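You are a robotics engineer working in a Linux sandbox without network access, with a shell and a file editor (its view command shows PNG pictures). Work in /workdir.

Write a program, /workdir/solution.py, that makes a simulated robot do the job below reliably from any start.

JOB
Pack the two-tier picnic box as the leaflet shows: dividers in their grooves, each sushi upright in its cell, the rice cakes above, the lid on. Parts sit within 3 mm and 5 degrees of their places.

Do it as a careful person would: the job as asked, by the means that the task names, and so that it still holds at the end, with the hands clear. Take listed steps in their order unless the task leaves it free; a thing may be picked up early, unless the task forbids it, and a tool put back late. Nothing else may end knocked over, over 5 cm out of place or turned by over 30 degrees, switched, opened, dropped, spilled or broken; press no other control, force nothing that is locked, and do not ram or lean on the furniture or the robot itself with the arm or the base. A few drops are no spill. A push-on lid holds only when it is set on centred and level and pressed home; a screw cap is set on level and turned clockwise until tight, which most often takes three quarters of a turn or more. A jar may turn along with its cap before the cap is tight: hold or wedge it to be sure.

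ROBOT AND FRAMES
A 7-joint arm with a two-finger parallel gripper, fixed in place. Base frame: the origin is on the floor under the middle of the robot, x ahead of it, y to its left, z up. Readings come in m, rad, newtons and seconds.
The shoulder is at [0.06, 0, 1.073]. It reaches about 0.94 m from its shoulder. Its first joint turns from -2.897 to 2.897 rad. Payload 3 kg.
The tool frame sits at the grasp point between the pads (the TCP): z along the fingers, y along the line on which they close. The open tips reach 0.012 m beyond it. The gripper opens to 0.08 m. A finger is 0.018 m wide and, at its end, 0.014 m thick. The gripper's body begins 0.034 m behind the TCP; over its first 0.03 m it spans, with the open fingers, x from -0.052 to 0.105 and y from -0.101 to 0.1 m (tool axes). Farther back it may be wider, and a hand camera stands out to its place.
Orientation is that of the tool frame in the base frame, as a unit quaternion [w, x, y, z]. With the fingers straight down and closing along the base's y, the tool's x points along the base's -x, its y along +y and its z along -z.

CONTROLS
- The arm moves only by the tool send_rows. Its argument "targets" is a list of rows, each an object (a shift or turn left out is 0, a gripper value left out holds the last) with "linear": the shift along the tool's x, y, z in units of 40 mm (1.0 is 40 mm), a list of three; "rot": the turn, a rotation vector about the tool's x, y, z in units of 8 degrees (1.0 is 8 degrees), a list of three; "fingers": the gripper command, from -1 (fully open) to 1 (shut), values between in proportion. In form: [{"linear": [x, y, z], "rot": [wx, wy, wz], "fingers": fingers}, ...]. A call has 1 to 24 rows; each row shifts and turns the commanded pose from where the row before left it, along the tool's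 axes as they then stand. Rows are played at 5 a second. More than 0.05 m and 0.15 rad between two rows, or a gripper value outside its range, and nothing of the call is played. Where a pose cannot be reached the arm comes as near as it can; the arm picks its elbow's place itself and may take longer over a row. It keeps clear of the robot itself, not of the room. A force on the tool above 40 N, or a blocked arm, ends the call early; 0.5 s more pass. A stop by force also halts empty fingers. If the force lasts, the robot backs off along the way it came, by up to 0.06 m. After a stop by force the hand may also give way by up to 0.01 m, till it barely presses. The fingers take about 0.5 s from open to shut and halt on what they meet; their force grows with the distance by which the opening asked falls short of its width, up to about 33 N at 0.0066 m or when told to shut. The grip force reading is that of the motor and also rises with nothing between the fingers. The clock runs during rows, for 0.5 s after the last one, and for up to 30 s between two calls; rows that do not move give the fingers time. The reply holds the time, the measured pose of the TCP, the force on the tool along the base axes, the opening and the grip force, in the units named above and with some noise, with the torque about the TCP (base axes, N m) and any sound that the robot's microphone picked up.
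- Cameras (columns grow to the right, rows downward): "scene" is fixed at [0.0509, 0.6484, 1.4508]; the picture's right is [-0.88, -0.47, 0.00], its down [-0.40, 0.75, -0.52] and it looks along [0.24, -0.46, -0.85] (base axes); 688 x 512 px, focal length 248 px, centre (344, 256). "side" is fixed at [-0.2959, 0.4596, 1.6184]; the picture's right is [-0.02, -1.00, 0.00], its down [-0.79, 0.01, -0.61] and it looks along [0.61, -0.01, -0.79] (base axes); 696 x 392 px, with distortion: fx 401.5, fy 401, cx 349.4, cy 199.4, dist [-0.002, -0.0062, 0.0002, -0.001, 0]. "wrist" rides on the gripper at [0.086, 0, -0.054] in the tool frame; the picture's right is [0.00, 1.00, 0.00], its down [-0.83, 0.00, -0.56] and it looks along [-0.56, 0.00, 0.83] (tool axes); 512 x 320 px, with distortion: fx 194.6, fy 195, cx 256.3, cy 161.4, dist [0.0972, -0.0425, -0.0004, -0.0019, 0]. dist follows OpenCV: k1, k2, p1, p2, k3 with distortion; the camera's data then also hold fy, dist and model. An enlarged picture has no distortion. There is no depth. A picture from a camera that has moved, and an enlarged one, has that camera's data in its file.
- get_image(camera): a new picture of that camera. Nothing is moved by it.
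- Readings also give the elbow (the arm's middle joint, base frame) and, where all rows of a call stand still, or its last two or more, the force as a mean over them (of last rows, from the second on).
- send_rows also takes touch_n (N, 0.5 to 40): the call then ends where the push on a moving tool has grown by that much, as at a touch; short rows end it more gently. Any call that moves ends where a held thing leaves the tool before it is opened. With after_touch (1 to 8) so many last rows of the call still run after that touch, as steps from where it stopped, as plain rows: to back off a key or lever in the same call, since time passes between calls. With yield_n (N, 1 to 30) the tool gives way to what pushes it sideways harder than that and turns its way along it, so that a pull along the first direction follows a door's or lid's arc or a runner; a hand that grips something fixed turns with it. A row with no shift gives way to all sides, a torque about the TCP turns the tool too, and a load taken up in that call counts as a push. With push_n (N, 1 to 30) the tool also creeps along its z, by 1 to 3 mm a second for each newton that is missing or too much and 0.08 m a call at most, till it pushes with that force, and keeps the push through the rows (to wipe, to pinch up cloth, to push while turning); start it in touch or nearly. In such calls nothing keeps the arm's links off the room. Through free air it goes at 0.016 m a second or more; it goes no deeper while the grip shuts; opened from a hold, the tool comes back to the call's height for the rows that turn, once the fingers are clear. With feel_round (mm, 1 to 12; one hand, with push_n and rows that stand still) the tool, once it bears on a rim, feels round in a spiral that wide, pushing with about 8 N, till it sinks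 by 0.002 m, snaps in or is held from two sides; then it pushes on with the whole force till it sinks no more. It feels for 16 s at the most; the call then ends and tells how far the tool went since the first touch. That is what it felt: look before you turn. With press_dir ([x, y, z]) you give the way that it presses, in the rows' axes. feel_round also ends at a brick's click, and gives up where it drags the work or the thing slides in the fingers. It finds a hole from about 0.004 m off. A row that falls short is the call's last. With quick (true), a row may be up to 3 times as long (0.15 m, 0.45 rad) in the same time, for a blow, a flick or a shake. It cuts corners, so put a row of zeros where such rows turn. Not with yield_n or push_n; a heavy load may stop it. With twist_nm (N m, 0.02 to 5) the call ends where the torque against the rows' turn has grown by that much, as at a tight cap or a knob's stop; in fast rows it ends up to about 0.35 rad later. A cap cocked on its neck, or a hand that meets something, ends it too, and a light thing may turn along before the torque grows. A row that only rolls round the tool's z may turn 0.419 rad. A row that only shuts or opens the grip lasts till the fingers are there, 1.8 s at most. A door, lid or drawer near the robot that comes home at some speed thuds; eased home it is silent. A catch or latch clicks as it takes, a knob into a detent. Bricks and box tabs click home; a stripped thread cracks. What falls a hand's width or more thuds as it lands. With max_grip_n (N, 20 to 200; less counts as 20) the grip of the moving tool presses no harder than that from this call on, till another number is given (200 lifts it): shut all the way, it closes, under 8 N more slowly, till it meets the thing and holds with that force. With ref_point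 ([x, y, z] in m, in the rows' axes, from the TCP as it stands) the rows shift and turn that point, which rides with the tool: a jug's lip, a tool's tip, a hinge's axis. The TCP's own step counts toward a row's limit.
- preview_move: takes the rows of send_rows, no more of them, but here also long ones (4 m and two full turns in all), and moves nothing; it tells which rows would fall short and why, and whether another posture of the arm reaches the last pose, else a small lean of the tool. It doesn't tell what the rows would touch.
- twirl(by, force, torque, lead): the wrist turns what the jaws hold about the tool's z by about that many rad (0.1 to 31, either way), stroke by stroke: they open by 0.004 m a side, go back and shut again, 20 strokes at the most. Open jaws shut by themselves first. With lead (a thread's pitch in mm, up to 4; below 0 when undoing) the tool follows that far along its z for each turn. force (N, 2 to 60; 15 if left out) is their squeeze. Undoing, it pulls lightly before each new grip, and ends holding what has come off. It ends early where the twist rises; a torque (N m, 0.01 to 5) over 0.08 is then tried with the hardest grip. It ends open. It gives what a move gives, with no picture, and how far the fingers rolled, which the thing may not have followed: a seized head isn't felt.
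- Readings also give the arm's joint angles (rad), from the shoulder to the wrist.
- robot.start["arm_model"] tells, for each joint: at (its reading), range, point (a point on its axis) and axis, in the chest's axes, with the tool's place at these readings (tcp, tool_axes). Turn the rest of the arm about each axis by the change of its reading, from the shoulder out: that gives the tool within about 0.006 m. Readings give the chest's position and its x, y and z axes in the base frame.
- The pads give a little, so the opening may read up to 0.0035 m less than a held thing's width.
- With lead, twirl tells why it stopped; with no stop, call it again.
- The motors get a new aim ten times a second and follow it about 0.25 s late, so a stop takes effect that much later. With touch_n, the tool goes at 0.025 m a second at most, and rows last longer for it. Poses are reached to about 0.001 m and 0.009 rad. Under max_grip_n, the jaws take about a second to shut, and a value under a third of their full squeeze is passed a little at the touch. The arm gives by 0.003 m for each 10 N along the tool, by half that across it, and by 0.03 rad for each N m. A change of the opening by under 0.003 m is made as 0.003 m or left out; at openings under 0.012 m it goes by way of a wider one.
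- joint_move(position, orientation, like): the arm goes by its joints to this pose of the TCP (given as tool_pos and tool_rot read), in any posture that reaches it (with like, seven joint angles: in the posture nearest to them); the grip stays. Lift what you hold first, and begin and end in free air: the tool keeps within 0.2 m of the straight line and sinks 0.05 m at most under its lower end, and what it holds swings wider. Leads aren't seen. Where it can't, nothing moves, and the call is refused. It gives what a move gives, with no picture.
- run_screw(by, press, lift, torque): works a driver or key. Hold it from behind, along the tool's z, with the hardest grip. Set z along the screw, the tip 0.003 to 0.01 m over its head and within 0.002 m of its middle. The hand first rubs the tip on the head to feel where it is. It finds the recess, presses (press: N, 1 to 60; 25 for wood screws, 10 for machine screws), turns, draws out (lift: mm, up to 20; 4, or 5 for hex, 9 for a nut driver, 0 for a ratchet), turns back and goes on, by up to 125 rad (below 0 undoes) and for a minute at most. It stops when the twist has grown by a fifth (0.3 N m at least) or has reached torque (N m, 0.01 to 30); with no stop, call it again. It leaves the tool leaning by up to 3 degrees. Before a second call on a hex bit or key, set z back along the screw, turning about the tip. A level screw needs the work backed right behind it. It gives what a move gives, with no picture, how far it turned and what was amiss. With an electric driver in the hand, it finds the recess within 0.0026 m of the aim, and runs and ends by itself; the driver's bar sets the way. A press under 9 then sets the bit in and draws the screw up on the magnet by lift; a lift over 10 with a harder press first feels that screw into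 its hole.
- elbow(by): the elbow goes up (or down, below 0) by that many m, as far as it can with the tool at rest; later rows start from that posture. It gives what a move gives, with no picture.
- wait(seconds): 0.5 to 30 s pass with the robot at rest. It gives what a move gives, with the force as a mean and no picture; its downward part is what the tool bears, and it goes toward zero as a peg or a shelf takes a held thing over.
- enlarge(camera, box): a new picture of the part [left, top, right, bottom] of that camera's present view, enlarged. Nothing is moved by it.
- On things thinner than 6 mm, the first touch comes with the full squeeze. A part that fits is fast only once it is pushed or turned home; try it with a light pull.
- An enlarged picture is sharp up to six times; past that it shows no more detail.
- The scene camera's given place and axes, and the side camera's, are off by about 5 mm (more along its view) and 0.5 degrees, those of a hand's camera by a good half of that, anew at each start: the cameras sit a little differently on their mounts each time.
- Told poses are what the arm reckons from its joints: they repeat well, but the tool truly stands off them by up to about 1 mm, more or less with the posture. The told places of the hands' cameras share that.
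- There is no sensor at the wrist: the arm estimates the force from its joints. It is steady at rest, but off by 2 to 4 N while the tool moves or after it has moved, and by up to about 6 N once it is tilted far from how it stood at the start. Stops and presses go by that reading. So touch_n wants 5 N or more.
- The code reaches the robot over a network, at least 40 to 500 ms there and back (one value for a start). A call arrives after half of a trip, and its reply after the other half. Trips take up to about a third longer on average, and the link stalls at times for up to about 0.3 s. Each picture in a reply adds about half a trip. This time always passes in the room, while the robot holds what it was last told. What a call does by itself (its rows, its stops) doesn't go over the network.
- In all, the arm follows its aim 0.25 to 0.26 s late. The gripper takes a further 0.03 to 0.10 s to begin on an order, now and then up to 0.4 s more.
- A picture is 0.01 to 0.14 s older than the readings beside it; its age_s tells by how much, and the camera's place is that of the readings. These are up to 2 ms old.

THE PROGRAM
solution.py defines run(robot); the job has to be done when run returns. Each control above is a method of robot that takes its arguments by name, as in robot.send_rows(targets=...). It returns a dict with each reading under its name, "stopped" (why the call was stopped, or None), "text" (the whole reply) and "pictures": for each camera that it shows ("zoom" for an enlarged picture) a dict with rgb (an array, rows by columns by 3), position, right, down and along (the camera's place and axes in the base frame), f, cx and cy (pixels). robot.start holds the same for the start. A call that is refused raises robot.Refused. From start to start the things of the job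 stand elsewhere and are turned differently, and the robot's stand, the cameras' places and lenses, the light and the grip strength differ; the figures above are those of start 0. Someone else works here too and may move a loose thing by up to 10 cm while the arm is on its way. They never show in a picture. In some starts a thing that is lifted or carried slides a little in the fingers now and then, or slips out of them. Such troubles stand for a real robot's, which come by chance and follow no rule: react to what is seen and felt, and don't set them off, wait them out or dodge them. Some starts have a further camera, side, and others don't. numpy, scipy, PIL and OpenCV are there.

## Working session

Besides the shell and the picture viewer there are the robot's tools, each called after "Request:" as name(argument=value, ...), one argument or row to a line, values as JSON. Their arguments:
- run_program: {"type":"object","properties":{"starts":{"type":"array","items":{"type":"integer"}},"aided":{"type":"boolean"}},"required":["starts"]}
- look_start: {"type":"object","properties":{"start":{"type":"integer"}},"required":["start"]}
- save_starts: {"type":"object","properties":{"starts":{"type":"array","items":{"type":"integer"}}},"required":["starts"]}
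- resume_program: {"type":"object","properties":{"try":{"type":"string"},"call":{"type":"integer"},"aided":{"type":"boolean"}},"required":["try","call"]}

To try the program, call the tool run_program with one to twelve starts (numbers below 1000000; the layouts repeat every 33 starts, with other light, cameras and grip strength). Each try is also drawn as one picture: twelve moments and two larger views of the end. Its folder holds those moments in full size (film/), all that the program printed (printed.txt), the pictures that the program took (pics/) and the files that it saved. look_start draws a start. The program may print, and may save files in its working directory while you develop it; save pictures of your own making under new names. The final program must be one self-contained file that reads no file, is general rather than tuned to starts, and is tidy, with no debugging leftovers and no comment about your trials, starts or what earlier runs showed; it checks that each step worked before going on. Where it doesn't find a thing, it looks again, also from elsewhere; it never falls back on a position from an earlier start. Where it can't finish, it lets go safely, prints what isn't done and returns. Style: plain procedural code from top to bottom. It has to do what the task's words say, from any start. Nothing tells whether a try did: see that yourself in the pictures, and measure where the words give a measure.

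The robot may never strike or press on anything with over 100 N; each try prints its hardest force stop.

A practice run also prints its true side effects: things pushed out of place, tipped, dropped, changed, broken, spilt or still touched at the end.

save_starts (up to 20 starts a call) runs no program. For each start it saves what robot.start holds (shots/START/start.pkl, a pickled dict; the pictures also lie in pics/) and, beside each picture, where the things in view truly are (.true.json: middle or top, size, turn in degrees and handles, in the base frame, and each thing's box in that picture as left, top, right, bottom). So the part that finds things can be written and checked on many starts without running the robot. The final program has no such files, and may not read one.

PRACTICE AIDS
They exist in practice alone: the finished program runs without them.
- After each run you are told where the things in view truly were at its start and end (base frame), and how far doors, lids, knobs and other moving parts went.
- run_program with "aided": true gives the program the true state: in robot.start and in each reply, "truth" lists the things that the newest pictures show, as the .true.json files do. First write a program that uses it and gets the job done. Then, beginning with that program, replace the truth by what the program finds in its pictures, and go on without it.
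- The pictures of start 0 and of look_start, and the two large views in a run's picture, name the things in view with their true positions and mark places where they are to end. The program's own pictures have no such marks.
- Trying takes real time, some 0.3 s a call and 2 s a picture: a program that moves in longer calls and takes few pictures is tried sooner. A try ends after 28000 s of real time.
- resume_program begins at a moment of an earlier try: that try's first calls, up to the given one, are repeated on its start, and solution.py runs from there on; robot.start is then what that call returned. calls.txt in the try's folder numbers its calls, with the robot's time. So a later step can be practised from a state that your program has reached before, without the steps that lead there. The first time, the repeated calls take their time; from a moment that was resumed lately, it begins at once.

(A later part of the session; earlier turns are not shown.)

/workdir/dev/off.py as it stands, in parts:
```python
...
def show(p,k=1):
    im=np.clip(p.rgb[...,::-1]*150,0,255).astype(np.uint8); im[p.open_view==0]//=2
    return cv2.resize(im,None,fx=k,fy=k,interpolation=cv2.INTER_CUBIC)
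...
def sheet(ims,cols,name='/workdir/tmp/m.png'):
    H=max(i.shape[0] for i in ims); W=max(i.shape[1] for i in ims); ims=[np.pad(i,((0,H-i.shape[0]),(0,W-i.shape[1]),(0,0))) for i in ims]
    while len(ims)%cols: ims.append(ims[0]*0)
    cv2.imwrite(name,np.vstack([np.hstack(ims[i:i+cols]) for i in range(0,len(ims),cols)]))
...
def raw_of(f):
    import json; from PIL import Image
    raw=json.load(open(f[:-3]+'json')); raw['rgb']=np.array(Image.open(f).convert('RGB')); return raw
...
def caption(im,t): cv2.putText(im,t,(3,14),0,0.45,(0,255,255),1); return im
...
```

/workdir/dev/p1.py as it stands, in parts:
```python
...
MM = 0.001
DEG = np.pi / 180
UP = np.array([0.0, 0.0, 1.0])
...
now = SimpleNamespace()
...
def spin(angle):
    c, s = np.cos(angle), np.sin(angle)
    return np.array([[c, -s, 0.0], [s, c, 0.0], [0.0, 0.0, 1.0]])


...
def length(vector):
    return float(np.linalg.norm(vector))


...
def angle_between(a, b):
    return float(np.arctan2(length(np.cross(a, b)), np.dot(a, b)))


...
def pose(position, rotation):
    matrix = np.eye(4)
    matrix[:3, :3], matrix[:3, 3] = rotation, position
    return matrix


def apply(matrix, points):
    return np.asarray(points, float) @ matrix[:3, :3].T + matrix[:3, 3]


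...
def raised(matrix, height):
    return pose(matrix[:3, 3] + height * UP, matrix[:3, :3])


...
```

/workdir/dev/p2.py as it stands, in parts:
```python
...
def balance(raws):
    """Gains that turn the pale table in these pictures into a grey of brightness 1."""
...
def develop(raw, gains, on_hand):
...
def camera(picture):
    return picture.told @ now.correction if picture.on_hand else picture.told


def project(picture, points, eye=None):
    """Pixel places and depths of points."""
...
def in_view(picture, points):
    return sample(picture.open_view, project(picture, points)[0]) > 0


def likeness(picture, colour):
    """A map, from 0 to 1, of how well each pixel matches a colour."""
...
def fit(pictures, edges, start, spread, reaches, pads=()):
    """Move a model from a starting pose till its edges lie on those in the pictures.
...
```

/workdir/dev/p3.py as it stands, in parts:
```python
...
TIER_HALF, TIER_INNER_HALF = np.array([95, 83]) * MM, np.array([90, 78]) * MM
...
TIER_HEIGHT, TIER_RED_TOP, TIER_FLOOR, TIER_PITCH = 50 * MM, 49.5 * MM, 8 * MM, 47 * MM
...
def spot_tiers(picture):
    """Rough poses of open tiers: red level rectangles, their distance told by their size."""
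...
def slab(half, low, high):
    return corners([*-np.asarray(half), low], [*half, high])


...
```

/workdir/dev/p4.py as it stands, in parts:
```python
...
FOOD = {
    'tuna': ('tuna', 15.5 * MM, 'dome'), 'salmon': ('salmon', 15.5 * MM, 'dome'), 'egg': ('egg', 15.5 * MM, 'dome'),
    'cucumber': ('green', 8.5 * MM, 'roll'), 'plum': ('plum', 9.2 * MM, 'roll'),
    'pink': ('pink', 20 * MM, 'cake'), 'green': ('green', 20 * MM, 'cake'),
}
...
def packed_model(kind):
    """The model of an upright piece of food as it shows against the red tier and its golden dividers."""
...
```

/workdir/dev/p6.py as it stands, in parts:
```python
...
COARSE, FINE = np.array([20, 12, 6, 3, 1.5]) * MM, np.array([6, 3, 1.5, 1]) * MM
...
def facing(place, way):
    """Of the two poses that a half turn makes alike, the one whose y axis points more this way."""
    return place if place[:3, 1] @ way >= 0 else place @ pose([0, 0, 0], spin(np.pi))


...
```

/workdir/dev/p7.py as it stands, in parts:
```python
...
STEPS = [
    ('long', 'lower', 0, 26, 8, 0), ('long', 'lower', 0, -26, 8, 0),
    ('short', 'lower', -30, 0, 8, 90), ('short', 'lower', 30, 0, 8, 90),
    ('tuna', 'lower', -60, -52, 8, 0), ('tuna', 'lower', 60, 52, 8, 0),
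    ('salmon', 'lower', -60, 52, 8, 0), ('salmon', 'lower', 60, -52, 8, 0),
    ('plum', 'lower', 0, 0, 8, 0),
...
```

Request:
run_program(
  starts=[20,21,22,23,24,25,26,27,28,29,30,31],
)

```text
start 20: the program ran to its end; ended at 1063 s after 693 calls; force stops 0; side effects: none; picture: runs/053_start20/film.png
truly, at the start (base frame, m): lower tier middle [0.661, 0.316, 0.767], turned -43.0 degrees; upper tier middle [0.851, 0.164, 0.765], turned -137.0 degrees; picnic box lid middle [0.51, 0.499, 0.754], turned -50.0 degrees; long notched divider middle [0.569, 0.215, 0.756], turned -45.0 degrees; long notched divider middle [0.549, 0.195, 0.756], turned -45.0 degrees; short notched divider middle [0.529, 0.175, 0.756], turned -45.0 degrees; short notched divider middle [0.509, 0.155, 0.756], turned -45.0 degrees; plain divider middle [0.489, 0.136, 0.756], turned -45.0 degrees; salmon sushi middle [0.196, 0.443, 0.758], turned -46.0 degrees; salmon sushi middle [0.421, 0.363, 0.764], turned -38.0 degrees; tuna sushi middle [0.33, 0.393, 0.764], turned 159.0 degrees; tuna sushi middle [0.461, 0.31, 0.764], turned 25.0 degrees; egg sushi middle [0.43, 0.249, 0.764], turned 156.0 degrees; egg sushi middle [0.281, 0.457, 0.764], turned 73.0 degrees; cucumber roll middle [0.321, 0.579, 0.753], turned 16.0 degrees; cucumber roll middle [0.23, 0.357, 0.753], turned 51.0 degrees
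truly, at the end (base frame, m): lower tier middle [0.662, 0.317, 0.767], turned -43.0 degrees; upper tier middle [0.662, 0.317, 0.814], turned -42.0 degrees; picnic box lid middle [0.662, 0.317, 0.85], turned -42.0 degrees; long notched divider middle [0.645, 0.298, 0.762], turned -42.0 degrees; long notched divider middle [0.68, 0.336, 0.762], turned -43.0 degrees; short notched divider middle [0.684, 0.297, 0.762], turned 47.0 degrees; short notched divider middle [0.64, 0.337, 0.762], turned 47.0 degrees; plain divider middle [0.662, 0.318, 0.809], turned 48.0 degrees; salmon sushi middle [0.671, 0.237, 0.764], turned 50.0 degrees; salmon sushi middle [0.654, 0.394, 0.764], turned 72.0 degrees; tuna sushi middle [0.582, 0.318, 0.764], turned 156.0 degrees; tuna sushi middle [0.742, 0.315, 0.764], turned 19.0 degrees; egg sushi middle [0.696, 0.354, 0.764], turned 66.0 degrees; egg sushi middle [0.626, 0.278, 0.764], turned -94.0 degrees; cucumber roll middle [0.706, 0.277, 0.763], turned -27.0 degrees; cucumber roll middle [0.618, 0.357, 0.763], turned 20.0 degrees

start 21: the program ran to its end; ended at 951 s after 659 calls; force stops 0; side effects: none; picture: runs/053_start21/film.png
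truly, at the start (base frame, m): lower tier middle [0.583, 0.371, 0.767], turned -45.0 degrees; upper tier middle [0.788, 0.214, 0.765], turned 52.0 degrees; picnic box lid middle [0.434, 0.569, 0.754], turned -47.0 degrees; long notched divider middle [0.498, 0.286, 0.756], turned -45.0 degrees; long notched divider middle [0.478, 0.266, 0.756], turned -45.0 degrees; short notched divider middle [0.458, 0.246, 0.756], turned -45.0 degrees; short notched divider middle [0.438, 0.226, 0.756], turned -45.0 degrees; plain divider middle [0.419, 0.206, 0.756], turned -45.0 degrees; salmon sushi middle [0.152, 0.544, 0.758], turned -50.0 degrees; salmon sushi middle [0.227, 0.583, 0.764], turned -171.0 degrees; tuna sushi middle [0.263, 0.321, 0.754], turned -157.0 degrees; tuna sushi middle [0.21, 0.401, 0.754], turned 69.0 degrees; egg sushi middle [0.369, 0.355, 0.764], turned 119.0 degrees; egg sushi middle [0.325, 0.419, 0.764], turned -74.0 degrees; cucumber roll middle [0.265, 0.459, 0.763], turned 179.0 degrees; cucumber roll middle [0.199, 0.482, 0.763], turned 124.0 degrees
truly, at the end (base frame, m): lower tier middle [0.584, 0.371, 0.767], turned -45.0 degrees; upper tier middle [0.584, 0.371, 0.814], turned 135.0 degrees; picnic box lid middle [0.585, 0.37, 0.85], turned -45.0 degrees; long notched divider middle [0.566, 0.353, 0.762], turned -45.0 degrees; long notched divider middle [0.602, 0.39, 0.762], turned -45.0 degrees; short notched divider middle [0.606, 0.35, 0.762], turned 45.0 degrees; short notched divider middle [0.563, 0.392, 0.762], turned 45.0 degrees; plain divider middle [0.585, 0.371, 0.809], turned 45.0 degrees; salmon sushi middle [0.578, 0.449, 0.764], turned -107.0 degrees; salmon sushi middle [0.589, 0.291, 0.764], turned 32.0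 degrees; tuna sushi middle [0.504, 0.376, 0.764], turned -154.0 degrees; tuna sushi middle [0.663, 0.365, 0.764], turned 28.0 degrees; egg sushi middle [0.62, 0.407, 0.764], turned 26.0 degrees; egg sushi middle [0.547, 0.333, 0.764], turned 117.0 degrees; cucumber roll middle [0.626, 0.329, 0.763], turned 146.0 degrees; cucumber roll middle [0.542, 0.413, 0.763], turned 91.0 degrees

start 22: the program ran to its end; ended at 1006 s after 682 calls; force stops 0; side effects: none; picture: runs/053_start22/film.png
truly, at the start (base frame, m): lower tier middle [0.591, 0.411, 0.767], turned 62.0 degrees; upper tier middle [0.893, 0.169, 0.765], turned -53.0 degrees; picnic box lid middle [0.419, 0.565, 0.754], turned 46.0 degrees; long notched divider middle [0.498, 0.286, 0.756], turned -45.0 degrees; long notched divider middle [0.478, 0.266, 0.756], turned -45.0 degrees; short notched divider middle [0.458, 0.246, 0.756], turned -45.0 degrees; short notched divider middle [0.438, 0.226, 0.756], turned -45.0 degrees; plain divider middle [0.419, 0.206, 0.756], turned -45.0 degrees; salmon sushi middle [0.25, 0.355, 0.754], turned -50.0 degrees; salmon sushi middle [0.113, 0.628, 0.754], turned 40.0 degrees; tuna sushi middle [0.288, 0.281, 0.754], turned -17.0 degrees; tuna sushi middle [0.313, 0.48, 0.764], turned 159.0 degrees; egg sushi middle [0.222, 0.484, 0.764], turned 78.0 degrees; egg sushi middle [0.146, 0.437, 0.754], turned 36.0 degrees; cucumber roll middle [0.335, 0.409, 0.763], turned -159.0 degrees; cucumber roll middle [0.251, 0.605, 0.753], turned -46.0 degrees
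truly, at the end (base frame, m): lower tier middle [0.59, 0.412, 0.767], turned 62.0 degrees; upper tier middle [0.59, 0.412, 0.814], turned 61.0 degrees; picnic box lid middle [0.59, 0.413, 0.85], turned 62.0 degrees; long notched divider middle [0.567, 0.424, 0.762], turned 62.0 degrees; long notched divider middle [0.613, 0.399, 0.762], turned 62.0 degrees; short notched divider middle [0.576, 0.385, 0.762], turned -28.0 degrees; short notched divider middle [0.604, 0.438, 0.762], turned -28.0 degrees; plain divider middle [0.59, 0.412, 0.809], turned -28.0 degrees; salmon sushi middle [0.663, 0.439, 0.764], turned -60.0 degrees; salmon sushi middle [0.516, 0.384, 0.764], turned 5.0 degrees; tuna sushi middle [0.572, 0.489, 0.764], turned 65.0 degrees; tuna sushi middle [0.606, 0.334, 0.764], turned -67.0 degrees; egg sushi middle [0.544, 0.436, 0.764], turned 28.0 degrees; egg sushi middle [0.635, 0.387, 0.764], turned -50.0 degrees; cucumber roll middle [0.618, 0.464, 0.763], turned 52.0 degrees; cucumber roll middle [0.561, 0.358, 0.763], turned 156.0 degrees

start 23: the program ran to its end; ended at 1262 s after 710 calls; force stops 0; side effects: none; picture: runs/053_start23/film.png
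truly, at the start (base frame, m): lower tier middle [0.596, 0.331, 0.767], turned 146.0 degrees; upper tier middle [0.787, 0.15, 0.765], turned 145.0 degrees; picnic box lid middle [0.39, 0.519, 0.754], turned -45.0 degrees; long notched divider middle [0.462, 0.25, 0.756], turned -45.0 degrees; long notched divider middle [0.443, 0.231, 0.756], turned -45.0 degrees; short notched divider middle [0.423, 0.211, 0.756], turned -45.0 degrees; short notched divider middle [0.403, 0.191, 0.756], turned -45.0 degrees; plain divider middle [0.383, 0.171, 0.756], turned -45.0 degrees; salmon sushi middle [0.282, 0.446, 0.764], turned 139.0 degrees; salmon sushi middle [0.188, 0.501, 0.764], turned 123.0 degrees; tuna sushi middle [0.329, 0.342, 0.764], turned 54.0 degrees; tuna sushi middle [0.18, 0.428, 0.764], turned -3.0 degrees; egg sushi middle [0.252, 0.607, 0.754], turned -2.0 degrees; egg sushi middle [0.2, 0.321, 0.754], turned -132.0 degrees; cucumber roll middle [0.12, 0.576, 0.753], turned 82.0 degrees; cucumber roll middle [0.318, 0.689, 0.753], turned 24.0 degrees
truly, at the end (base frame, m): lower tier middle [0.596, 0.331, 0.767], turned 146.0 degrees; upper tier middle [0.596, 0.332, 0.814], turned 146.0 degrees; picnic box lid middle [0.597, 0.331, 0.85], turned -34.0 degrees; long notched divider middle [0.582, 0.309, 0.762], turned -34.0 degrees; long notched divider middle [0.611, 0.352, 0.762], turned -34.0 degrees; short notched divider middle [0.621, 0.314, 0.762], turned 56.0 degrees; short notched divider middle [0.572, 0.348, 0.762], turned 56.0 degrees; plain divider middle [0.596, 0.332, 0.809], turned 56.0 degrees; salmon sushi middle [0.576, 0.407, 0.764], turned -175.0 degrees; salmon sushi middle [0.616, 0.254, 0.764], turned -139.0 degrees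; tuna sushi middle [0.517, 0.321, 0.764], turned 92.0 degrees; tuna sushi middle [0.675, 0.34, 0.764], turned -49.0 degrees; egg sushi middle [0.566, 0.287, 0.764], turned 180.0 degrees; egg sushi middle [0.626, 0.373, 0.764], turned -142.0 degrees; cucumber roll middle [0.547, 0.365, 0.763], turned 36.0 degrees; cucumber roll middle [0.646, 0.297, 0.763], turned -19.0 degrees
Trying again: the fingers meet something beside the plum piece.

start 24: the program ran to its end; ended at 1182 s after 671 calls; force stops 0; side effects: none; picture: runs/053_start24/film.png
truly, at the start (base frame, m): lower tier middle [0.619, 0.265, 0.767], turned -45.0 degrees; upper tier middle [0.844, 0.088, 0.765], turned 32.0 degrees; picnic box lid middle [0.438, 0.46, 0.754], turned -41.0 degrees; long notched divider middle [0.533, 0.179, 0.756], turned -45.0 degrees; long notched divider middle [0.513, 0.16, 0.756], turned -45.0 degrees; short notched divider middle [0.494, 0.14, 0.756], turned -45.0 degrees; short notched divider middle [0.474, 0.12, 0.756], turned -45.0 degrees; plain divider middle [0.454, 0.1, 0.756], turned -45.0 degrees; salmon sushi middle [0.157, 0.518, 0.754], turned -8.0 degrees; salmon sushi middle [0.298, 0.575, 0.754], turned 15.0 degrees; tuna sushi middle [0.267, 0.266, 0.754], turned -49.0 degrees; tuna sushi middle [0.325, 0.183, 0.754], turned -42.0 degrees; egg sushi middle [0.327, 0.33, 0.764], turned 48.0 degrees; egg sushi middle [0.224, 0.561, 0.754], turned 144.0 degrees; cucumber roll middle [0.233, 0.408, 0.763], turned -30.0 degrees; cucumber roll middle [0.397, 0.242, 0.763], turned 114.0 degrees
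truly, at the end (base frame, m): lower tier middle [0.619, 0.265, 0.767], turned -45.0 degrees; upper tier middle [0.621, 0.265, 0.814], turned 135.0 degrees; picnic box lid middle [0.621, 0.265, 0.85], turned -45.0 degrees; long notched divider middle [0.601, 0.247, 0.762], turned -45.0 degrees; long notched divider middle [0.638, 0.284, 0.762], turned -45.0 degrees; short notched divider middle [0.641, 0.244, 0.762], turned 45.0 degrees; short notched divider middle [0.599, 0.287, 0.762], turned 45.0 degrees; plain divider middle [0.621, 0.266, 0.809], turned 45.0 degrees; salmon sushi middle [0.615, 0.345, 0.764], turned -165.0 degrees; salmon sushi middle [0.625, 0.186, 0.764], turned 113.0 degrees; tuna sushi middle [0.698, 0.259, 0.764], turned -75.0 degrees; tuna sushi middle [0.54, 0.271, 0.764], turned 24.0 degrees; egg sushi middle [0.657, 0.301, 0.764], turned -62.0 degrees; egg sushi middle [0.582, 0.228, 0.764], turned -45.0 degrees; cucumber roll middle [0.662, 0.223, 0.763], turned -74.0 degrees; cucumber roll middle [0.577, 0.308, 0.763], turned 109.0 degrees

start 25: the program ran to its end; ended at 1031 s after 688 calls; force stops 0; side effects: none; picture: runs/053_start25/film.png
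truly, at the start (base frame, m): lower tier middle [0.654, 0.301, 0.767], turned -45.0 degrees; upper tier middle [0.88, 0.136, 0.765], turned -29.0 degrees; picnic box lid middle [0.511, 0.505, 0.754], turned -53.0 degrees; long notched divider middle [0.569, 0.215, 0.756], turned -45.0 degrees; long notched divider middle [0.549, 0.195, 0.756], turned -45.0 degrees; short notched divider middle [0.529, 0.175, 0.756], turned -45.0 degrees; short notched divider middle [0.509, 0.156, 0.756], turned -45.0 degrees; plain divider middle [0.489, 0.136, 0.756], turned -45.0 degrees; salmon sushi middle [0.187, 0.428, 0.754], turned -165.0 degrees; salmon sushi middle [0.227, 0.53, 0.754], turned -112.0 degrees; tuna sushi middle [0.39, 0.344, 0.764], turned -96.0 degrees; tuna sushi middle [0.461, 0.31, 0.764], turned 25.0 degrees; egg sushi middle [0.24, 0.458, 0.764], turned -34.0 degrees; egg sushi middle [0.351, 0.268, 0.758], turned 0.0 degrees; cucumber roll middle [0.392, 0.675, 0.753], turned -100.0 degrees; cucumber roll middle [0.34, 0.397, 0.763], turned 4.0 degrees
truly, at the end (base frame, m): lower tier middle [0.654, 0.301, 0.767], turned -45.0 degrees; upper tier middle [0.655, 0.301, 0.814], turned -45.0 degrees; picnic box lid middle [0.655, 0.301, 0.85], turned -45.0 degrees; long notched divider middle [0.636, 0.282, 0.762], turned -45.0 degrees; long notched divider middle [0.673, 0.319, 0.762], turned -45.0 degrees; short notched divider middle [0.676, 0.28, 0.762], turned 45.0 degrees; short notched divider middle [0.634, 0.322, 0.762], turned 45.0 degrees; plain divider middle [0.655, 0.301, 0.809], turned 45.0 degrees; salmon sushi middle [0.649, 0.38, 0.764], turned -130.0 degrees; salmon sushi middle [0.659, 0.22, 0.764], turned 91.0 degrees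; tuna sushi middle [0.574, 0.305, 0.764], turned -85.0 degrees; tuna sushi middle [0.734, 0.295, 0.764], turned 15.0 degrees; egg sushi middle [0.617, 0.263, 0.764], turned 141.0 degrees; egg sushi middle [0.692, 0.336, 0.764], turned -14.0 degrees; cucumber roll middle [0.696, 0.258, 0.763], turned -141.0 degrees; cucumber roll middle [0.612, 0.342, 0.763], turned -18.0 degrees

start 26: the program ran to its end; ended at 1007 s after 696 calls; force stops 0; side effects: none; picture: runs/053_start26/film.png
truly, at the start (base frame, m): lower tier middle [0.64, 0.5, 0.767], turned -42.0 degrees; upper tier middle [0.885, 0.33, 0.765], turned 129.0 degrees; picnic box lid middle [0.458, 0.737, 0.754], turned -56.0 degrees; long notched divider middle [0.498, 0.427, 0.756], turned -45.0 degrees; long notched divider middle [0.478, 0.407, 0.756], turned -45.0 degrees; short notched divider middle [0.458, 0.387, 0.756], turned -45.0 degrees; short notched divider middle [0.438, 0.368, 0.756], turned -45.0 degrees; plain divider middle [0.419, 0.348, 0.756], turned -45.0 degrees; salmon sushi middle [0.224, 0.592, 0.764], turned 86.0 degrees; salmon sushi middle [0.251, 0.494, 0.754], turned -33.0 degrees; tuna sushi middle [0.159, 0.758, 0.754], turned 128.0 degrees; tuna sushi middle [0.363, 0.354, 0.754], turned -140.0 degrees; egg sushi middle [0.184, 0.661, 0.764], turned -63.0 degrees; egg sushi middle [0.276, 0.662, 0.764], turned -113.0 degrees; cucumber roll middle [0.283, 0.798, 0.753], turned 55.0 degrees; cucumber roll middle [0.314, 0.47, 0.763], turned -39.0 degrees
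truly, at the end (base frame, m): lower tier middle [0.619, 0.479, 0.767], turned -42.0 degrees; upper tier middle [0.619, 0.479, 0.814], turned 138.0 degrees; picnic box lid middle [0.619, 0.479, 0.85], turned -42.0 degrees; long notched divider middle [0.601, 0.46, 0.762], turned -42.0 degrees; long notched divider middle [0.636, 0.499, 0.762], turned -42.0 degrees; short notched divider middle [0.641, 0.46, 0.762], turned -132.0 degrees; short notched divider middle [0.597, 0.5, 0.762], turned -132.0 degrees; plain divider middle [0.619, 0.479, 0.809], turned -132.0 degrees; salmon sushi middle [0.628, 0.4, 0.764], turned 175.0 degrees; salmon sushi middle [0.61, 0.559, 0.764], turned -164.0 degrees; tuna sushi middle [0.698, 0.476, 0.764], turned 89.0 degrees; tuna sushi middle [0.539, 0.481, 0.764], turned -22.0 degrees; egg sushi middle [0.654, 0.517, 0.764], turned -77.0 degrees; egg sushi middle [0.582, 0.441, 0.764], turned -76.0 degrees; cucumber roll middle [0.662, 0.439, 0.763], turned -12.0 degrees; cucumber roll middle [0.574, 0.519, 0.763], turned -106.0 degrees

start 27: the program ran to its end; ended at 969 s after 699 calls; force stops 0; side effects: none; picture: runs/053_start27/film.png
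truly, at the start (base frame, m): lower tier middle [0.533, 0.408, 0.767], turned 134.0 degrees; upper tier middle [0.707, 0.198, 0.765], turned 46.0 degrees; picnic box lid middle [0.355, 0.562, 0.754], turned -52.0 degrees; long notched divider middle [0.427, 0.286, 0.756], turned -45.0 degrees; long notched divider middle [0.407, 0.266, 0.756], turned -45.0 degrees; short notched divider middle [0.387, 0.246, 0.756], turned -45.0 degrees; short notched divider middle [0.368, 0.226, 0.756], turned -45.0 degrees; plain divider middle [0.348, 0.206, 0.756], turned -45.0 degrees; salmon sushi middle [0.084, 0.615, 0.754], turned 90.0 degrees; salmon sushi middle [0.28, 0.223, 0.754], turned -45.0 degrees; tuna sushi middle [0.105, 0.427, 0.754], turned -39.0 degrees; tuna sushi middle [0.297, 0.354, 0.764], turned 114.0 degrees; egg sushi middle [0.2, 0.51, 0.764], turned 169.0 degrees; egg sushi middle [0.262, 0.29, 0.758], turned 79.0 degrees; cucumber roll middle [0.052, 0.475, 0.753], turned 66.0 degrees; cucumber roll middle [0.156, 0.56, 0.763], turned -119.0 degrees
truly, at the end (base frame, m): lower tier middle [0.534, 0.409, 0.767], turned 134.0 degrees; upper tier middle [0.534, 0.409, 0.814], turned 134.0 degrees; picnic box lid middle [0.535, 0.409, 0.85], turned -47.0 degrees; long notched divider middle [0.515, 0.391, 0.762], turned -46.0 degrees; long notched divider middle [0.553, 0.427, 0.762], turned -46.0 degrees; short notched divider middle [0.555, 0.388, 0.762], turned 44.0 degrees; short notched divider middle [0.513, 0.43, 0.762], turned 44.0 degrees; plain divider middle [0.534, 0.409, 0.809], turned 43.0 degrees; salmon sushi middle [0.538, 0.329, 0.764], turned -84.0 degrees; salmon sushi middle [0.53, 0.487, 0.764], turned -175.0 degrees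; tuna sushi middle [0.455, 0.416, 0.764], turned -65.0 degrees; tuna sushi middle [0.612, 0.402, 0.764], turned 100.0 degrees; egg sushi middle [0.571, 0.444, 0.764], turned 144.0 degrees; egg sushi middle [0.496, 0.372, 0.764], turned 58.0 degrees; cucumber roll middle [0.491, 0.452, 0.763], turned 20.0 degrees; cucumber roll middle [0.576, 0.366, 0.763], turned -164.0 degrees

start 28: the program ran to its end; ended at 933 s after 654 calls; force stops 0; side effects: none; picture: runs/053_start28/film.png
truly, at the start (base frame, m): lower tier middle [0.548, 0.406, 0.767], turned -45.0 degrees; upper tier middle [0.729, 0.287, 0.765], turned 45.0 degrees; picnic box lid middle [0.294, 0.721, 0.754], turned -45.0 degrees; long notched divider middle [0.469, 0.314, 0.756], turned -44.0 degrees; long notched divider middle [0.443, 0.301, 0.756], turned -45.0 degrees; short notched divider middle [0.423, 0.281, 0.756], turned -45.0 degrees; short notched divider middle [0.403, 0.262, 0.756], turned -45.0 degrees; plain divider middle [0.383, 0.242, 0.756], turned -45.0 degrees; salmon sushi middle [0.175, 0.462, 0.764], turned 33.0 degrees; salmon sushi middle [0.118, 0.642, 0.754], turned 103.0 degrees; tuna sushi middle [0.304, 0.329, 0.764], turned 53.0 degrees; tuna sushi middle [0.471, 0.624, 0.754], turned 119.0 degrees; egg sushi middle [0.26, 0.48, 0.764], turned -55.0 degrees; egg sushi middle [0.43, 0.523, 0.754], turned 136.0 degrees; cucumber roll middle [0.509, 0.563, 0.753], turned 24.0 degrees; cucumber roll middle [0.361, 0.55, 0.753], turned -37.0 degrees
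truly, at the end (base frame, m): lower tier middle [0.548, 0.406, 0.767], turned -45.0 degrees; upper tier middle [0.549, 0.407, 0.814], turned 135.0 degrees; picnic box lid middle [0.548, 0.407, 0.85], turned -45.0 degrees; long notched divider middle [0.531, 0.388, 0.762], turned -45.0 degrees; long notched divider middle [0.567, 0.425, 0.762], turned -45.0 degrees; short notched divider middle [0.57, 0.385, 0.762], turned 45.0 degrees; short notched divider middle [0.527, 0.427, 0.762], turned 45.0 degrees; plain divider middle [0.549, 0.407, 0.809], turned 45.0 degrees; salmon sushi middle [0.543, 0.486, 0.764], turned -108.0 degrees; salmon sushi middle [0.553, 0.327, 0.764], turned -70.0 degrees; tuna sushi middle [0.469, 0.412, 0.764], turned 80.0 degrees; tuna sushi middle [0.627, 0.401, 0.764], turned 94.0 degrees; egg sushi middle [0.585, 0.443, 0.764], turned -20.0 degrees; egg sushi middle [0.511, 0.369, 0.764], turned 123.0 degrees; cucumber roll middle [0.59, 0.364, 0.763], turned 11.0 degrees; cucumber roll middle [0.506, 0.448, 0.763], turned -107.0 degrees

start 29: the program ran to its end; ended at 971 s after 665 calls; force stops 0; side effects: none; picture: runs/053_start29/film.png
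truly, at the start (base frame, m): lower tier middle [0.499, 0.446, 0.767], turned -29.0 degrees; upper tier middle [0.695, 0.232, 0.765], turned 30.0 degrees; picnic box lid middle [0.316, 0.628, 0.754], turned -51.0 degrees; long notched divider middle [0.392, 0.321, 0.756], turned -45.0 degrees; long notched divider middle [0.372, 0.301, 0.756], turned -45.0 degrees; short notched divider middle [0.352, 0.281, 0.756], turned -45.0 degrees; short notched divider middle [0.332, 0.262, 0.756], turned -45.0 degrees; plain divider middle [0.313, 0.242, 0.756], turned -45.0 degrees; salmon sushi middle [0.053, 0.684, 0.754], turned 0.0 degrees; salmon sushi middle [0.157, 0.358, 0.754], turned -82.0 degrees; tuna sushi middle [0.057, 0.543, 0.764], turned 56.0 degrees; tuna sushi middle [0.164, 0.72, 0.754], turned 129.0 degrees; egg sushi middle [0.146, 0.462, 0.764], turned -66.0 degrees; egg sushi middle [0.228, 0.482, 0.764], turned -28.0 degrees; cucumber roll middle [0.139, 0.536, 0.763], turned 16.0 degrees; cucumber roll middle [0.03, 0.487, 0.753], turned 75.0 degrees
truly, at the end (base frame, m): lower tier middle [0.499, 0.446, 0.767], turned -29.0 degrees; upper tier middle [0.5, 0.447, 0.814], turned 151.0 degrees; picnic box lid middle [0.5, 0.447, 0.85], turned -29.0 degrees; long notched divider middle [0.486, 0.424, 0.762], turned -29.0 degrees; long notched divider middle [0.511, 0.469, 0.762], turned -29.0 degrees; short notched divider middle [0.525, 0.432, 0.762], turned -119.0 degrees; short notched divider middle [0.473, 0.461, 0.762], turned -119.0 degrees; plain divider middle [0.5, 0.447, 0.809], turned -119.0 degrees; salmon sushi middle [0.526, 0.371, 0.764], turned 87.0 degrees; salmon sushi middle [0.472, 0.52, 0.764], turned 156.0 degrees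; tuna sushi middle [0.422, 0.43, 0.764], turned 67.0 degrees; tuna sushi middle [0.576, 0.462, 0.764], turned 92.0 degrees; egg sushi middle [0.524, 0.491, 0.764], turned 169.0 degrees; egg sushi middle [0.473, 0.4, 0.764], turned 162.0 degrees; cucumber roll middle [0.55, 0.417, 0.763], turned -25.0 degrees; cucumber roll middle [0.446, 0.475, 0.763], turned 34.0 degrees

start 30: the program ran to its end; ended at 993 s after 675 calls; force stops 0; side effects: none; picture: runs/053_start30/film.png
truly, at the start (base frame, m): lower tier middle [0.583, 0.371, 0.767], turned -45.0 degrees; upper tier middle [0.889, 0.2, 0.765], turned 140.0 degrees; picnic box lid middle [0.418, 0.563, 0.754], turned -43.0 degrees; long notched divider middle [0.498, 0.286, 0.756], turned -45.0 degrees; long notched divider middle [0.478, 0.266, 0.756], turned -45.0 degrees; short notched divider middle [0.458, 0.246, 0.756], turned -45.0 degrees; short notched divider middle [0.438, 0.226, 0.756], turned -45.0 degrees; plain divider middle [0.419, 0.206, 0.756], turned -45.0 degrees; salmon sushi middle [0.178, 0.623, 0.754], turned 154.0 degrees; salmon sushi middle [0.276, 0.337, 0.754], turned 32.0 degrees; tuna sushi middle [0.325, 0.296, 0.758], turned -8.0 degrees; tuna sushi middle [0.388, 0.419, 0.764], turned -23.0 degrees; egg sushi middle [0.095, 0.558, 0.754], turned 71.0 degrees; egg sushi middle [0.189, 0.498, 0.764], turned 11.0 degrees; cucumber roll middle [0.319, 0.469, 0.763], turned -87.0 degrees; cucumber roll middle [0.216, 0.388, 0.753], turned -78.0 degrees
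truly, at the end (base frame, m): lower tier middle [0.584, 0.371, 0.767], turned -45.0 degrees; upper tier middle [0.584, 0.372, 0.814], turned 135.0 degrees; picnic box lid middle [0.584, 0.372, 0.85], turned -45.0 degrees; long notched divider middle [0.565, 0.353, 0.762], turned -45.0 degrees; long notched divider middle [0.602, 0.39, 0.762], turned -45.0 degrees; short notched divider middle [0.605, 0.35, 0.762], turned 45.0 degrees; short notched divider middle [0.563, 0.393, 0.762], turned 45.0 degrees; plain divider middle [0.584, 0.372, 0.809], turned 45.0 degrees; salmon sushi middle [0.59, 0.291, 0.764], turned -119.0 degrees; salmon sushi middle [0.578, 0.45, 0.764], turned 67.0 degrees; tuna sushi middle [0.663, 0.365, 0.764], turned -126.0 degrees; tuna sushi middle [0.505, 0.376, 0.764], turned -32.0 degrees; egg sushi middle [0.546, 0.334, 0.764], turned -131.0 degrees; egg sushi middle [0.62, 0.407, 0.764], turned -115.0 degrees; cucumber roll middle [0.626, 0.329, 0.763], turned -116.0 degrees; cucumber roll middle [0.542, 0.413, 0.763], turned -107.0 degrees

start 31: the program ran to its end; ended at 1155 s after 686 calls; force stops 0; side effects: none; picture: runs/053_start31/film.png
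truly, at the start (base frame, m): lower tier middle [0.725, -0.2, 0.767], turned -90.0 degrees; upper tier middle [0.757, -0.432, 0.765], turned -86.0 degrees; picnic box lid middle [0.755, 0.042, 0.754], turned -82.0 degrees; long notched divider middle [0.604, -0.2, 0.756], turned -90.0 degrees; long notched divider middle [0.576, -0.2, 0.756], turned -90.0 degrees; short notched divider middle [0.548, -0.2, 0.756], turned -90.0 degrees; short notched divider middle [0.52, -0.2, 0.756], turned -90.0 degrees; plain divider middle [0.492, -0.2, 0.756], turned -90.0 degrees; salmon sushi middle [0.487, -0.06, 0.758], turned 174.0 degrees; salmon sushi middle [0.58, 0.194, 0.764], turned -168.0 degrees; tuna sushi middle [0.464, 0.01, 0.754], turned 7.0 degrees; tuna sushi middle [0.527, 0.034, 0.764], turned -112.0 degrees; egg sushi middle [0.536, 0.293, 0.754], turned -14.0 degrees; egg sushi middle [0.463, 0.107, 0.754], turned -109.0 degrees; cucumber roll middle [0.812, 0.221, 0.753], turned -89.0 degrees; cucumber roll middle [0.584, 0.128, 0.763], turned 81.0 degrees
truly, at the end (base frame, m): lower tier middle [0.725, -0.2, 0.767], turned -90.0 degrees; upper tier middle [0.726, -0.2, 0.814], turned -90.0 degrees; picnic box lid middle [0.726, -0.201, 0.85], turned -90.0 degrees; long notched divider middle [0.699, -0.2, 0.762], turned -90.0 degrees; long notched divider middle [0.751, -0.201, 0.762], turned -90.0 degrees; short notched divider middle [0.726, -0.23, 0.762], turned 0.0 degrees; short notched divider middle [0.726, -0.17, 0.762], turned 0.0 degrees; plain divider middle [0.726, -0.2, 0.809], turned 0.0 degrees; salmon sushi middle [0.777, -0.14, 0.764], turned 53.0 degrees; salmon sushi middle [0.672, -0.26, 0.764], turned -66.0 degrees;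 tuna sushi middle [0.674, -0.141, 0.764], turned 176.0 degrees; tuna sushi middle [0.777, -0.261, 0.764], turned -123.0 degrees; egg sushi middle [0.672, -0.2, 0.764], turned 156.0 degrees; egg sushi middle [0.777, -0.201, 0.764], turned 100.0 degrees; cucumber roll middle [0.724, -0.26, 0.763], turned -147.0 degrees; cucumber roll middle [0.725, -0.142, 0.763], turned 56.0 degrees
Trying again: the tuna piece is not where it was.
Trying again: the tuna piece is not where it was.
```

```bash
cd /workdir; cat > dev/ver.py <<'E'
# ver.py: lines "start yaw lower upper lid long*2 short*2 plain salmon*2 tuna*2 egg*2 cucumber*2" (x y in mm)
import sys,numpy as np
K='upper lid long long short short plain salmon salmon tuna tuna egg egg cucumber cucumber'.split()
CELL=dict(tuna=[(-60,-52),(60,52)],salmon=[(-60,52),(60,-52)],cucumber=[(-60,0),(60,0)],egg=[(0,52),(0,-52)],long=[(0,26),(0,-26)],short=[(30,0),(-30,0)],plain=[(0,0)],upper=[(0,0)],lid=[(0,0)])
for l in sys.stdin:
    v=[float(x) for x in l.split()]; a=np.radians(v[1]); P=np.array(v[2:]).reshape(-1,2); R=np.array([[np.cos(a),np.sin(a)],[-np.sin(a),np.cos(a)]]); out=[]
    for k,p in zip(K,P[1:]):
        q=R@(p-P[1 if k in('lid','plain') else 0]); out.append((min(np.hypot(*(q-c)) for c in CELL[k]),k))
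    print(int(v[0]),'worst %.1f %s'%max(out),' '.join('%.1f'%e for e,_ in out))
E
python3 dev/ver.py <<'E'
20 -43 662 317 662 317 662 317 645 298 680 336 684 297 640 337 662 318 671 237 654 394 582 318 742 315 696 354 626 278 706 277 618 357
21 -45 584 371 584 371 585 370 566 353 602 390 606 350 563 392 585 371 578 449 589 291 504 376 663 365 620 407 547 333 626 329 542 413
22 62 590 412 590 412 590 413 567 424 613 399 576 385 604 438 590 412 663 439 516 384 572 489 606 334 544 436 635 387 618 464 561 358
23 146 596 331 596 332 597 331 582 309 611 352 621 314 572 348 596 332 576 407 616 254 517 321 675 340 566 287 626 373 547 365 646 297
24 -45 619 265 621 265 621 265 601 247 638 284 641 244 599 287 621 266 615 345 625 186 698 259 540 271 657 301 582 228 662 223 577 308
25 -45 654 301 655 301 655 301 636 282 673 319 676 280 634 322 655 301 649 380 659 220 574 305 734 295 617 263 692 336 696 258 612 342
26 -42 619 479 619 479 619 479 601 460 636 499 641 460 597 500 619 479 628 400 610 559 698 476 539 481 654 517 582 441 662 439 574 519
27 134 534 409 534 409 535 409 515 391 553 427 555 388 513 430 534 409 538 329 530 487 455 416 612 402 571 444 496 372 491 452 576 366
28 -45 548 406 549 407 548 407 531 388 567 425 570 385 527 427 549 407 543 486 553 327 469 412 627 401 585 443 511 369 590 364 506 448
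29 -29 499 446 500 447 500 447 486 424 511 469 525 432 473 461 500 447 526 371 472 520 422 430 576 462 524 491 473 400 550 417 446 475
30 -45 584 371 584 372 584 372 565 353 602 390 605 350 563 393 584 372 590 291 578 450 663 365 505 376 546 334 620 407 626 329 542 413
31 -90 725 -200 726 -200 726 -201 699 -200 751 -201 726 -230 726 -170 726 -200 777 -140 672 -260 674 -141 777 -261 672 -200 777 -201 724 -260 725 -142
E
cat > dev/ends.py <<'E'
# ends.py RUN... : the program's last whole views of the filled lower and upper tier
import sys; sys.path.insert(0,'/workdir/dev')
from off import *
import glob
ims=[]
for run in sys.argv[1:]:
    files=sorted((f for f in glob.glob(f'{run}/pics/*zoom*.png')),key=lambda f:int(f.split('/')[-1].split('_')[0]))
    got={}
    for f in files[::-1][:75]:
        raw=raw_of(f); p=develop(raw,GAIN if 0 else balance([raw_of(sorted(glob.glob(f'{run}/pics/000_wrist.png'))[0])]),False)
        for pl in spot_tiers(p):
            up=pl[2,3]>0.77; key='upper' if up else 'lower'
            if key in got or not in_view(p,apply(pl,slab(TIER_INNER_HALF,.03,.03))).all(): continue
            g=np.mgrid[-.1:.1:.0008,-.088:.088:.0008].transpose(2,1,0)[::-1]
            sp=project(p,apply(pl,np.dstack([g,np.full(g.shape[:2],.03)])))[0].astype(np.float32)
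            im=cv2.remap(show(p),sp[...,0],sp[...,1],cv2.INTER_LINEAR)
            if not up and likeness(p,'egg').sum()<200: continue
            got[key]=caption(im,run.split('start')[1]+' '+key)
        if len(got)==2: break
    ims+=[got.get(k,np.zeros((220,250,3),np.uint8)) for k in ('lower','upper')]
sheet(ims,6)
E
python3 dev/ends.py runs/053_*
```

```text
20 worst 2.0 tuna 0.0 0.0 0.7 0.3 0.5 0.5 1.0 1.2 2.0 2.0 1.1 1.8 1.1 0.9 0.9
21 worst 1.4 lid 0.0 1.4 0.5 0.7 0.8 0.3 1.0 1.2 1.0 1.0 0.4 1.1 1.3 0.6 0.6
22 worst 1.9 salmon 0.0 1.0 0.2 0.8 0.5 0.5 0.0 1.9 0.6 0.5 1.8 0.4 1.1 1.0 1.3
23 worst 1.4 egg 1.0 1.4 0.7 0.7 0.3 0.9 0.0 0.9 0.7 0.5 0.6 1.3 1.4 0.9 0.5
24 worst 2.0 upper 2.0 0.0 0.5 0.9 0.8 1.4 1.0 1.8 0.4 0.4 0.4 1.5 0.3 0.7 0.7
25 worst 2.2 egg 1.0 0.0 0.7 0.7 0.8 1.2 0.0 0.7 1.9 1.8 0.9 1.3 2.2 0.7 1.5
26 worst 2.3 egg 0.0 0.0 0.7 0.8 1.1 1.0 0.0 0.8 1.4 1.5 0.8 0.7 2.3 1.6 0.4
27 worst 1.3 cucumber 0.0 1.0 0.3 0.3 0.6 0.6 0.0 0.8 1.3 0.1 1.1 1.2 1.1 1.3 0.4
28 worst 1.4 long 1.4 1.0 1.4 0.9 0.8 0.3 0.0 1.0 0.7 0.4 0.7 0.3 0.3 0.6 0.6
29 worst 1.5 cucumber 1.4 0.0 0.8 0.7 0.6 0.5 0.0 0.5 0.6 0.8 0.8 0.5 0.9 1.5 0.5
30 worst 1.3 egg 1.0 0.0 0.7 0.7 0.3 0.8 0.0 0.9 0.4 0.4 0.7 1.3 1.1 0.6 0.6
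31 worst 2.0 cucumber 1.0 1.0 0.0 1.0 1.0 1.0 0.0 0.0 1.0 1.4 1.0 1.0 1.0 1.0 2.0Traceback (most recent call last):
  File "/workdir/dev/ends.py", line 10, in <module>
    raw=raw_of(f); p=develop(raw,GAIN if 0 else balance([raw_of(sorted(glob.glob(f'{run}/pics/000_wrist.png'))[0])]),False)
                     ~~~~~~~^^^^^^^^^^^^^^^^^^^^^^^^^^^^^^^^^^^^^^^^^^^^^^^^^^^^^^^^^^^^^^^^^^^^^^^^^^^^^^^^^^^^^^^^^^^^^^^
  File "sol", line 257, in develop
AttributeError: 'types.SimpleNamespace' object has no attribute 'tool'
```

View /workdir/tmp/m.png

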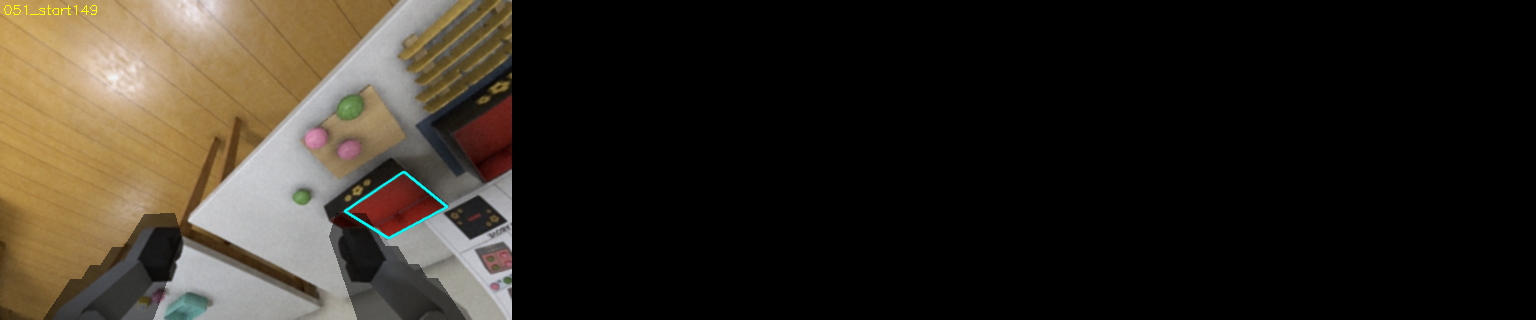

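```bash
cd /workdir; sed -i 's/^ims=\[\]/ims=[]; now.tool=np.eye(4); now.opening=0.08/; s/GAIN if 0 else //' dev/ends.py; rm tmp/m.png; python3 dev/ends.py runs/053_*
```

```text
(no output)
```

View /workdir/tmp/m.png

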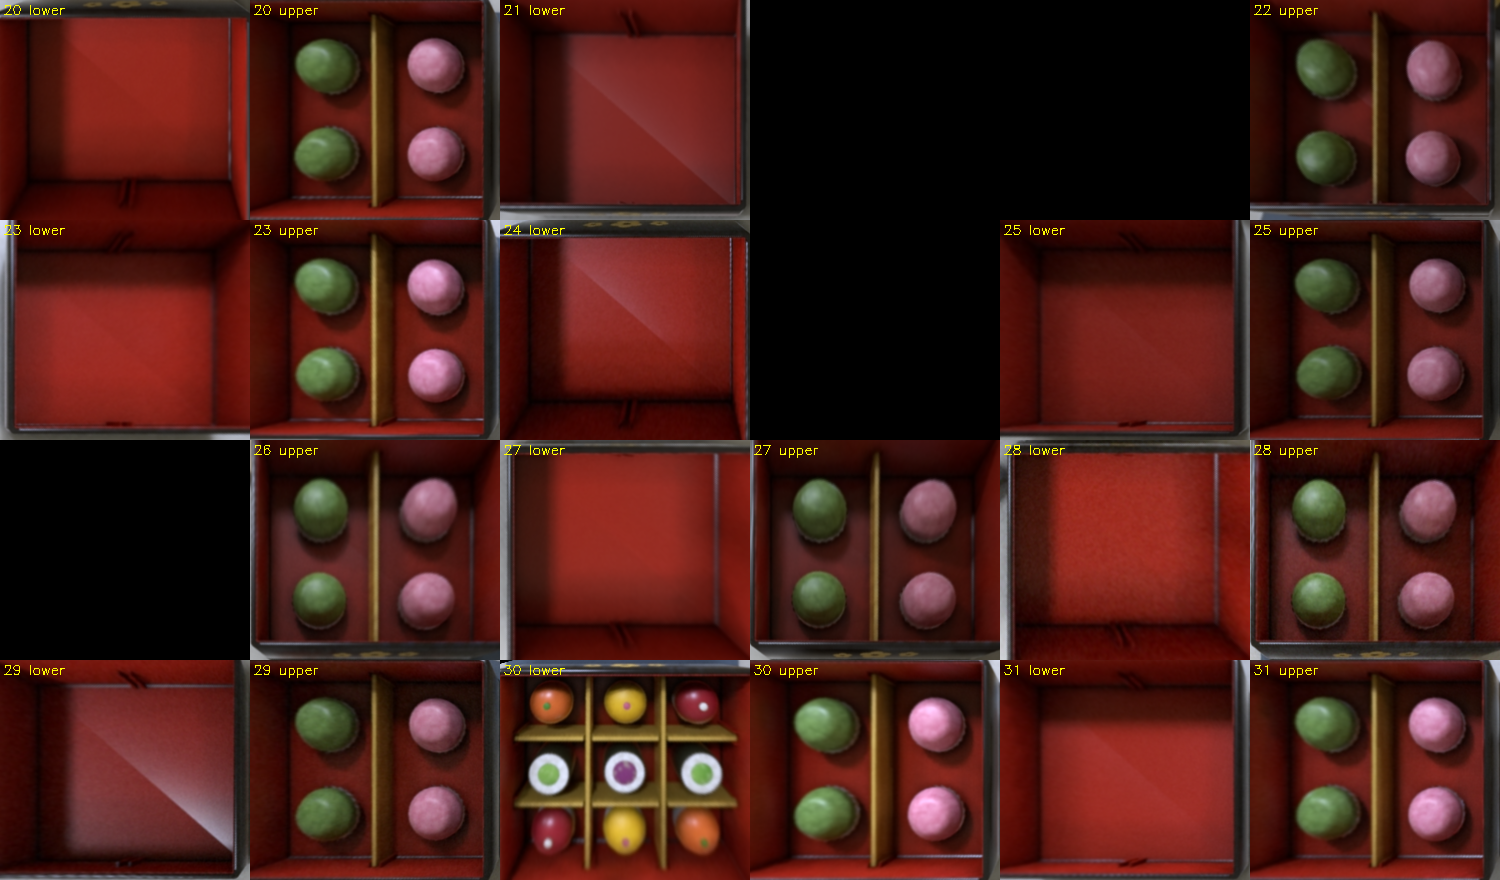

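```bash
cd /workdir; cat > dev/ends.py <<'E'
# ends.py NNN < "start yaw x y" lines : last whole views of the filled tiers, with plum and cake offsets (mm)
import sys; sys.path.insert(0,'/workdir/dev')
from off import *
import glob
ims=[]; now.tool=np.eye(4); now.opening=0.08
for l in sys.stdin:
    s,yaw,x,y=l.split()[:4]; run=f'/workdir/runs/{sys.argv[1]}_start{s}'; low=pose([float(x)*MM,float(y)*MM,.742],spin(float(yaw)*DEG)); low=facing(low,low[:3,3])
    files=sorted((f for f in glob.glob(f'{run}/pics/*.png') if 'zoom' in f or 'wrist' in f),key=lambda f:int(f.split('/')[-1].split('_')[0]))
    got={}; G=balance([raw_of(files[1])]); txt=s
    for f in files[::-1][:130]:
        if len(got)==2: break
        p=develop(raw_of(f),G,False)
        for key,T in (('upper',raised(low,TIER_PITCH)),('lower',low)):
            if key in got or angle_between(camera(p)[:3,3]-T[:3,3],UP)>27*DEG or not in_view(p,apply(T,slab(TIER_INNER_HALF-.015,.03,.03))).all(): continue
            pl,sh=fit([p],tier_edges,T,[5*MM]*3+[0,0,DEG],np.r_[10*MM,FINE])
            if sh<.6 or length((pl-T)[:3,3])>.012: continue
            res=[]
            for k,t,cx,cy,cz,_ in STEPS:
                if k in FOOD and t==key:
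                    goal=pl@pose(np.array([cx,cy,cz])*MM,np.eye(3)); q,sh=fit([p],packed_model(k),goal,[10*MM,10*MM,0,0,0,0],FINE)
                    res.append((k,length((q-goal)[:2,3])*1e3,sh))
            if np.sum([r[2]<.35 for r in res])>(key=='lower'): continue
            g=np.mgrid[-.1:.1:.0008,-.088:.088:.0008].transpose(2,1,0)[::-1]
            sp=project(p,apply(pl,np.dstack([g,np.full(g.shape[:2],.03)])))[0].astype(np.float32)
            got[key]=caption(cv2.remap(show(p),sp[...,0],sp[...,1],cv2.INTER_LINEAR),s+' '+key)
            txt+=''.join(f' {k}:{e:.1f}' for k,e,_ in res if k in('plum','pink','green'))
    print(txt); ims+=[got.get(k,np.zeros((220,250,3),np.uint8)) for k in ('lower','upper')]
sheet(ims,6)
E
python3 dev/ends.py 053 <<'E'
20 -43 662 317
21 -45 584 371
22 62 590 412
23 146 596 331
24 -45 619 265
25 -45 654 301
26 -42 619 479
27 134 534 409
28 -45 548 406
29 -29 499 446
30 -45 584 371
31 -90 725 -200
E
```

```text
20 plum:1.6
21
22
23 plum:0.7
24 plum:0.3
25
26
27
28
29 plum:1.2
30 plum:2.1
31 plum:1.7
```

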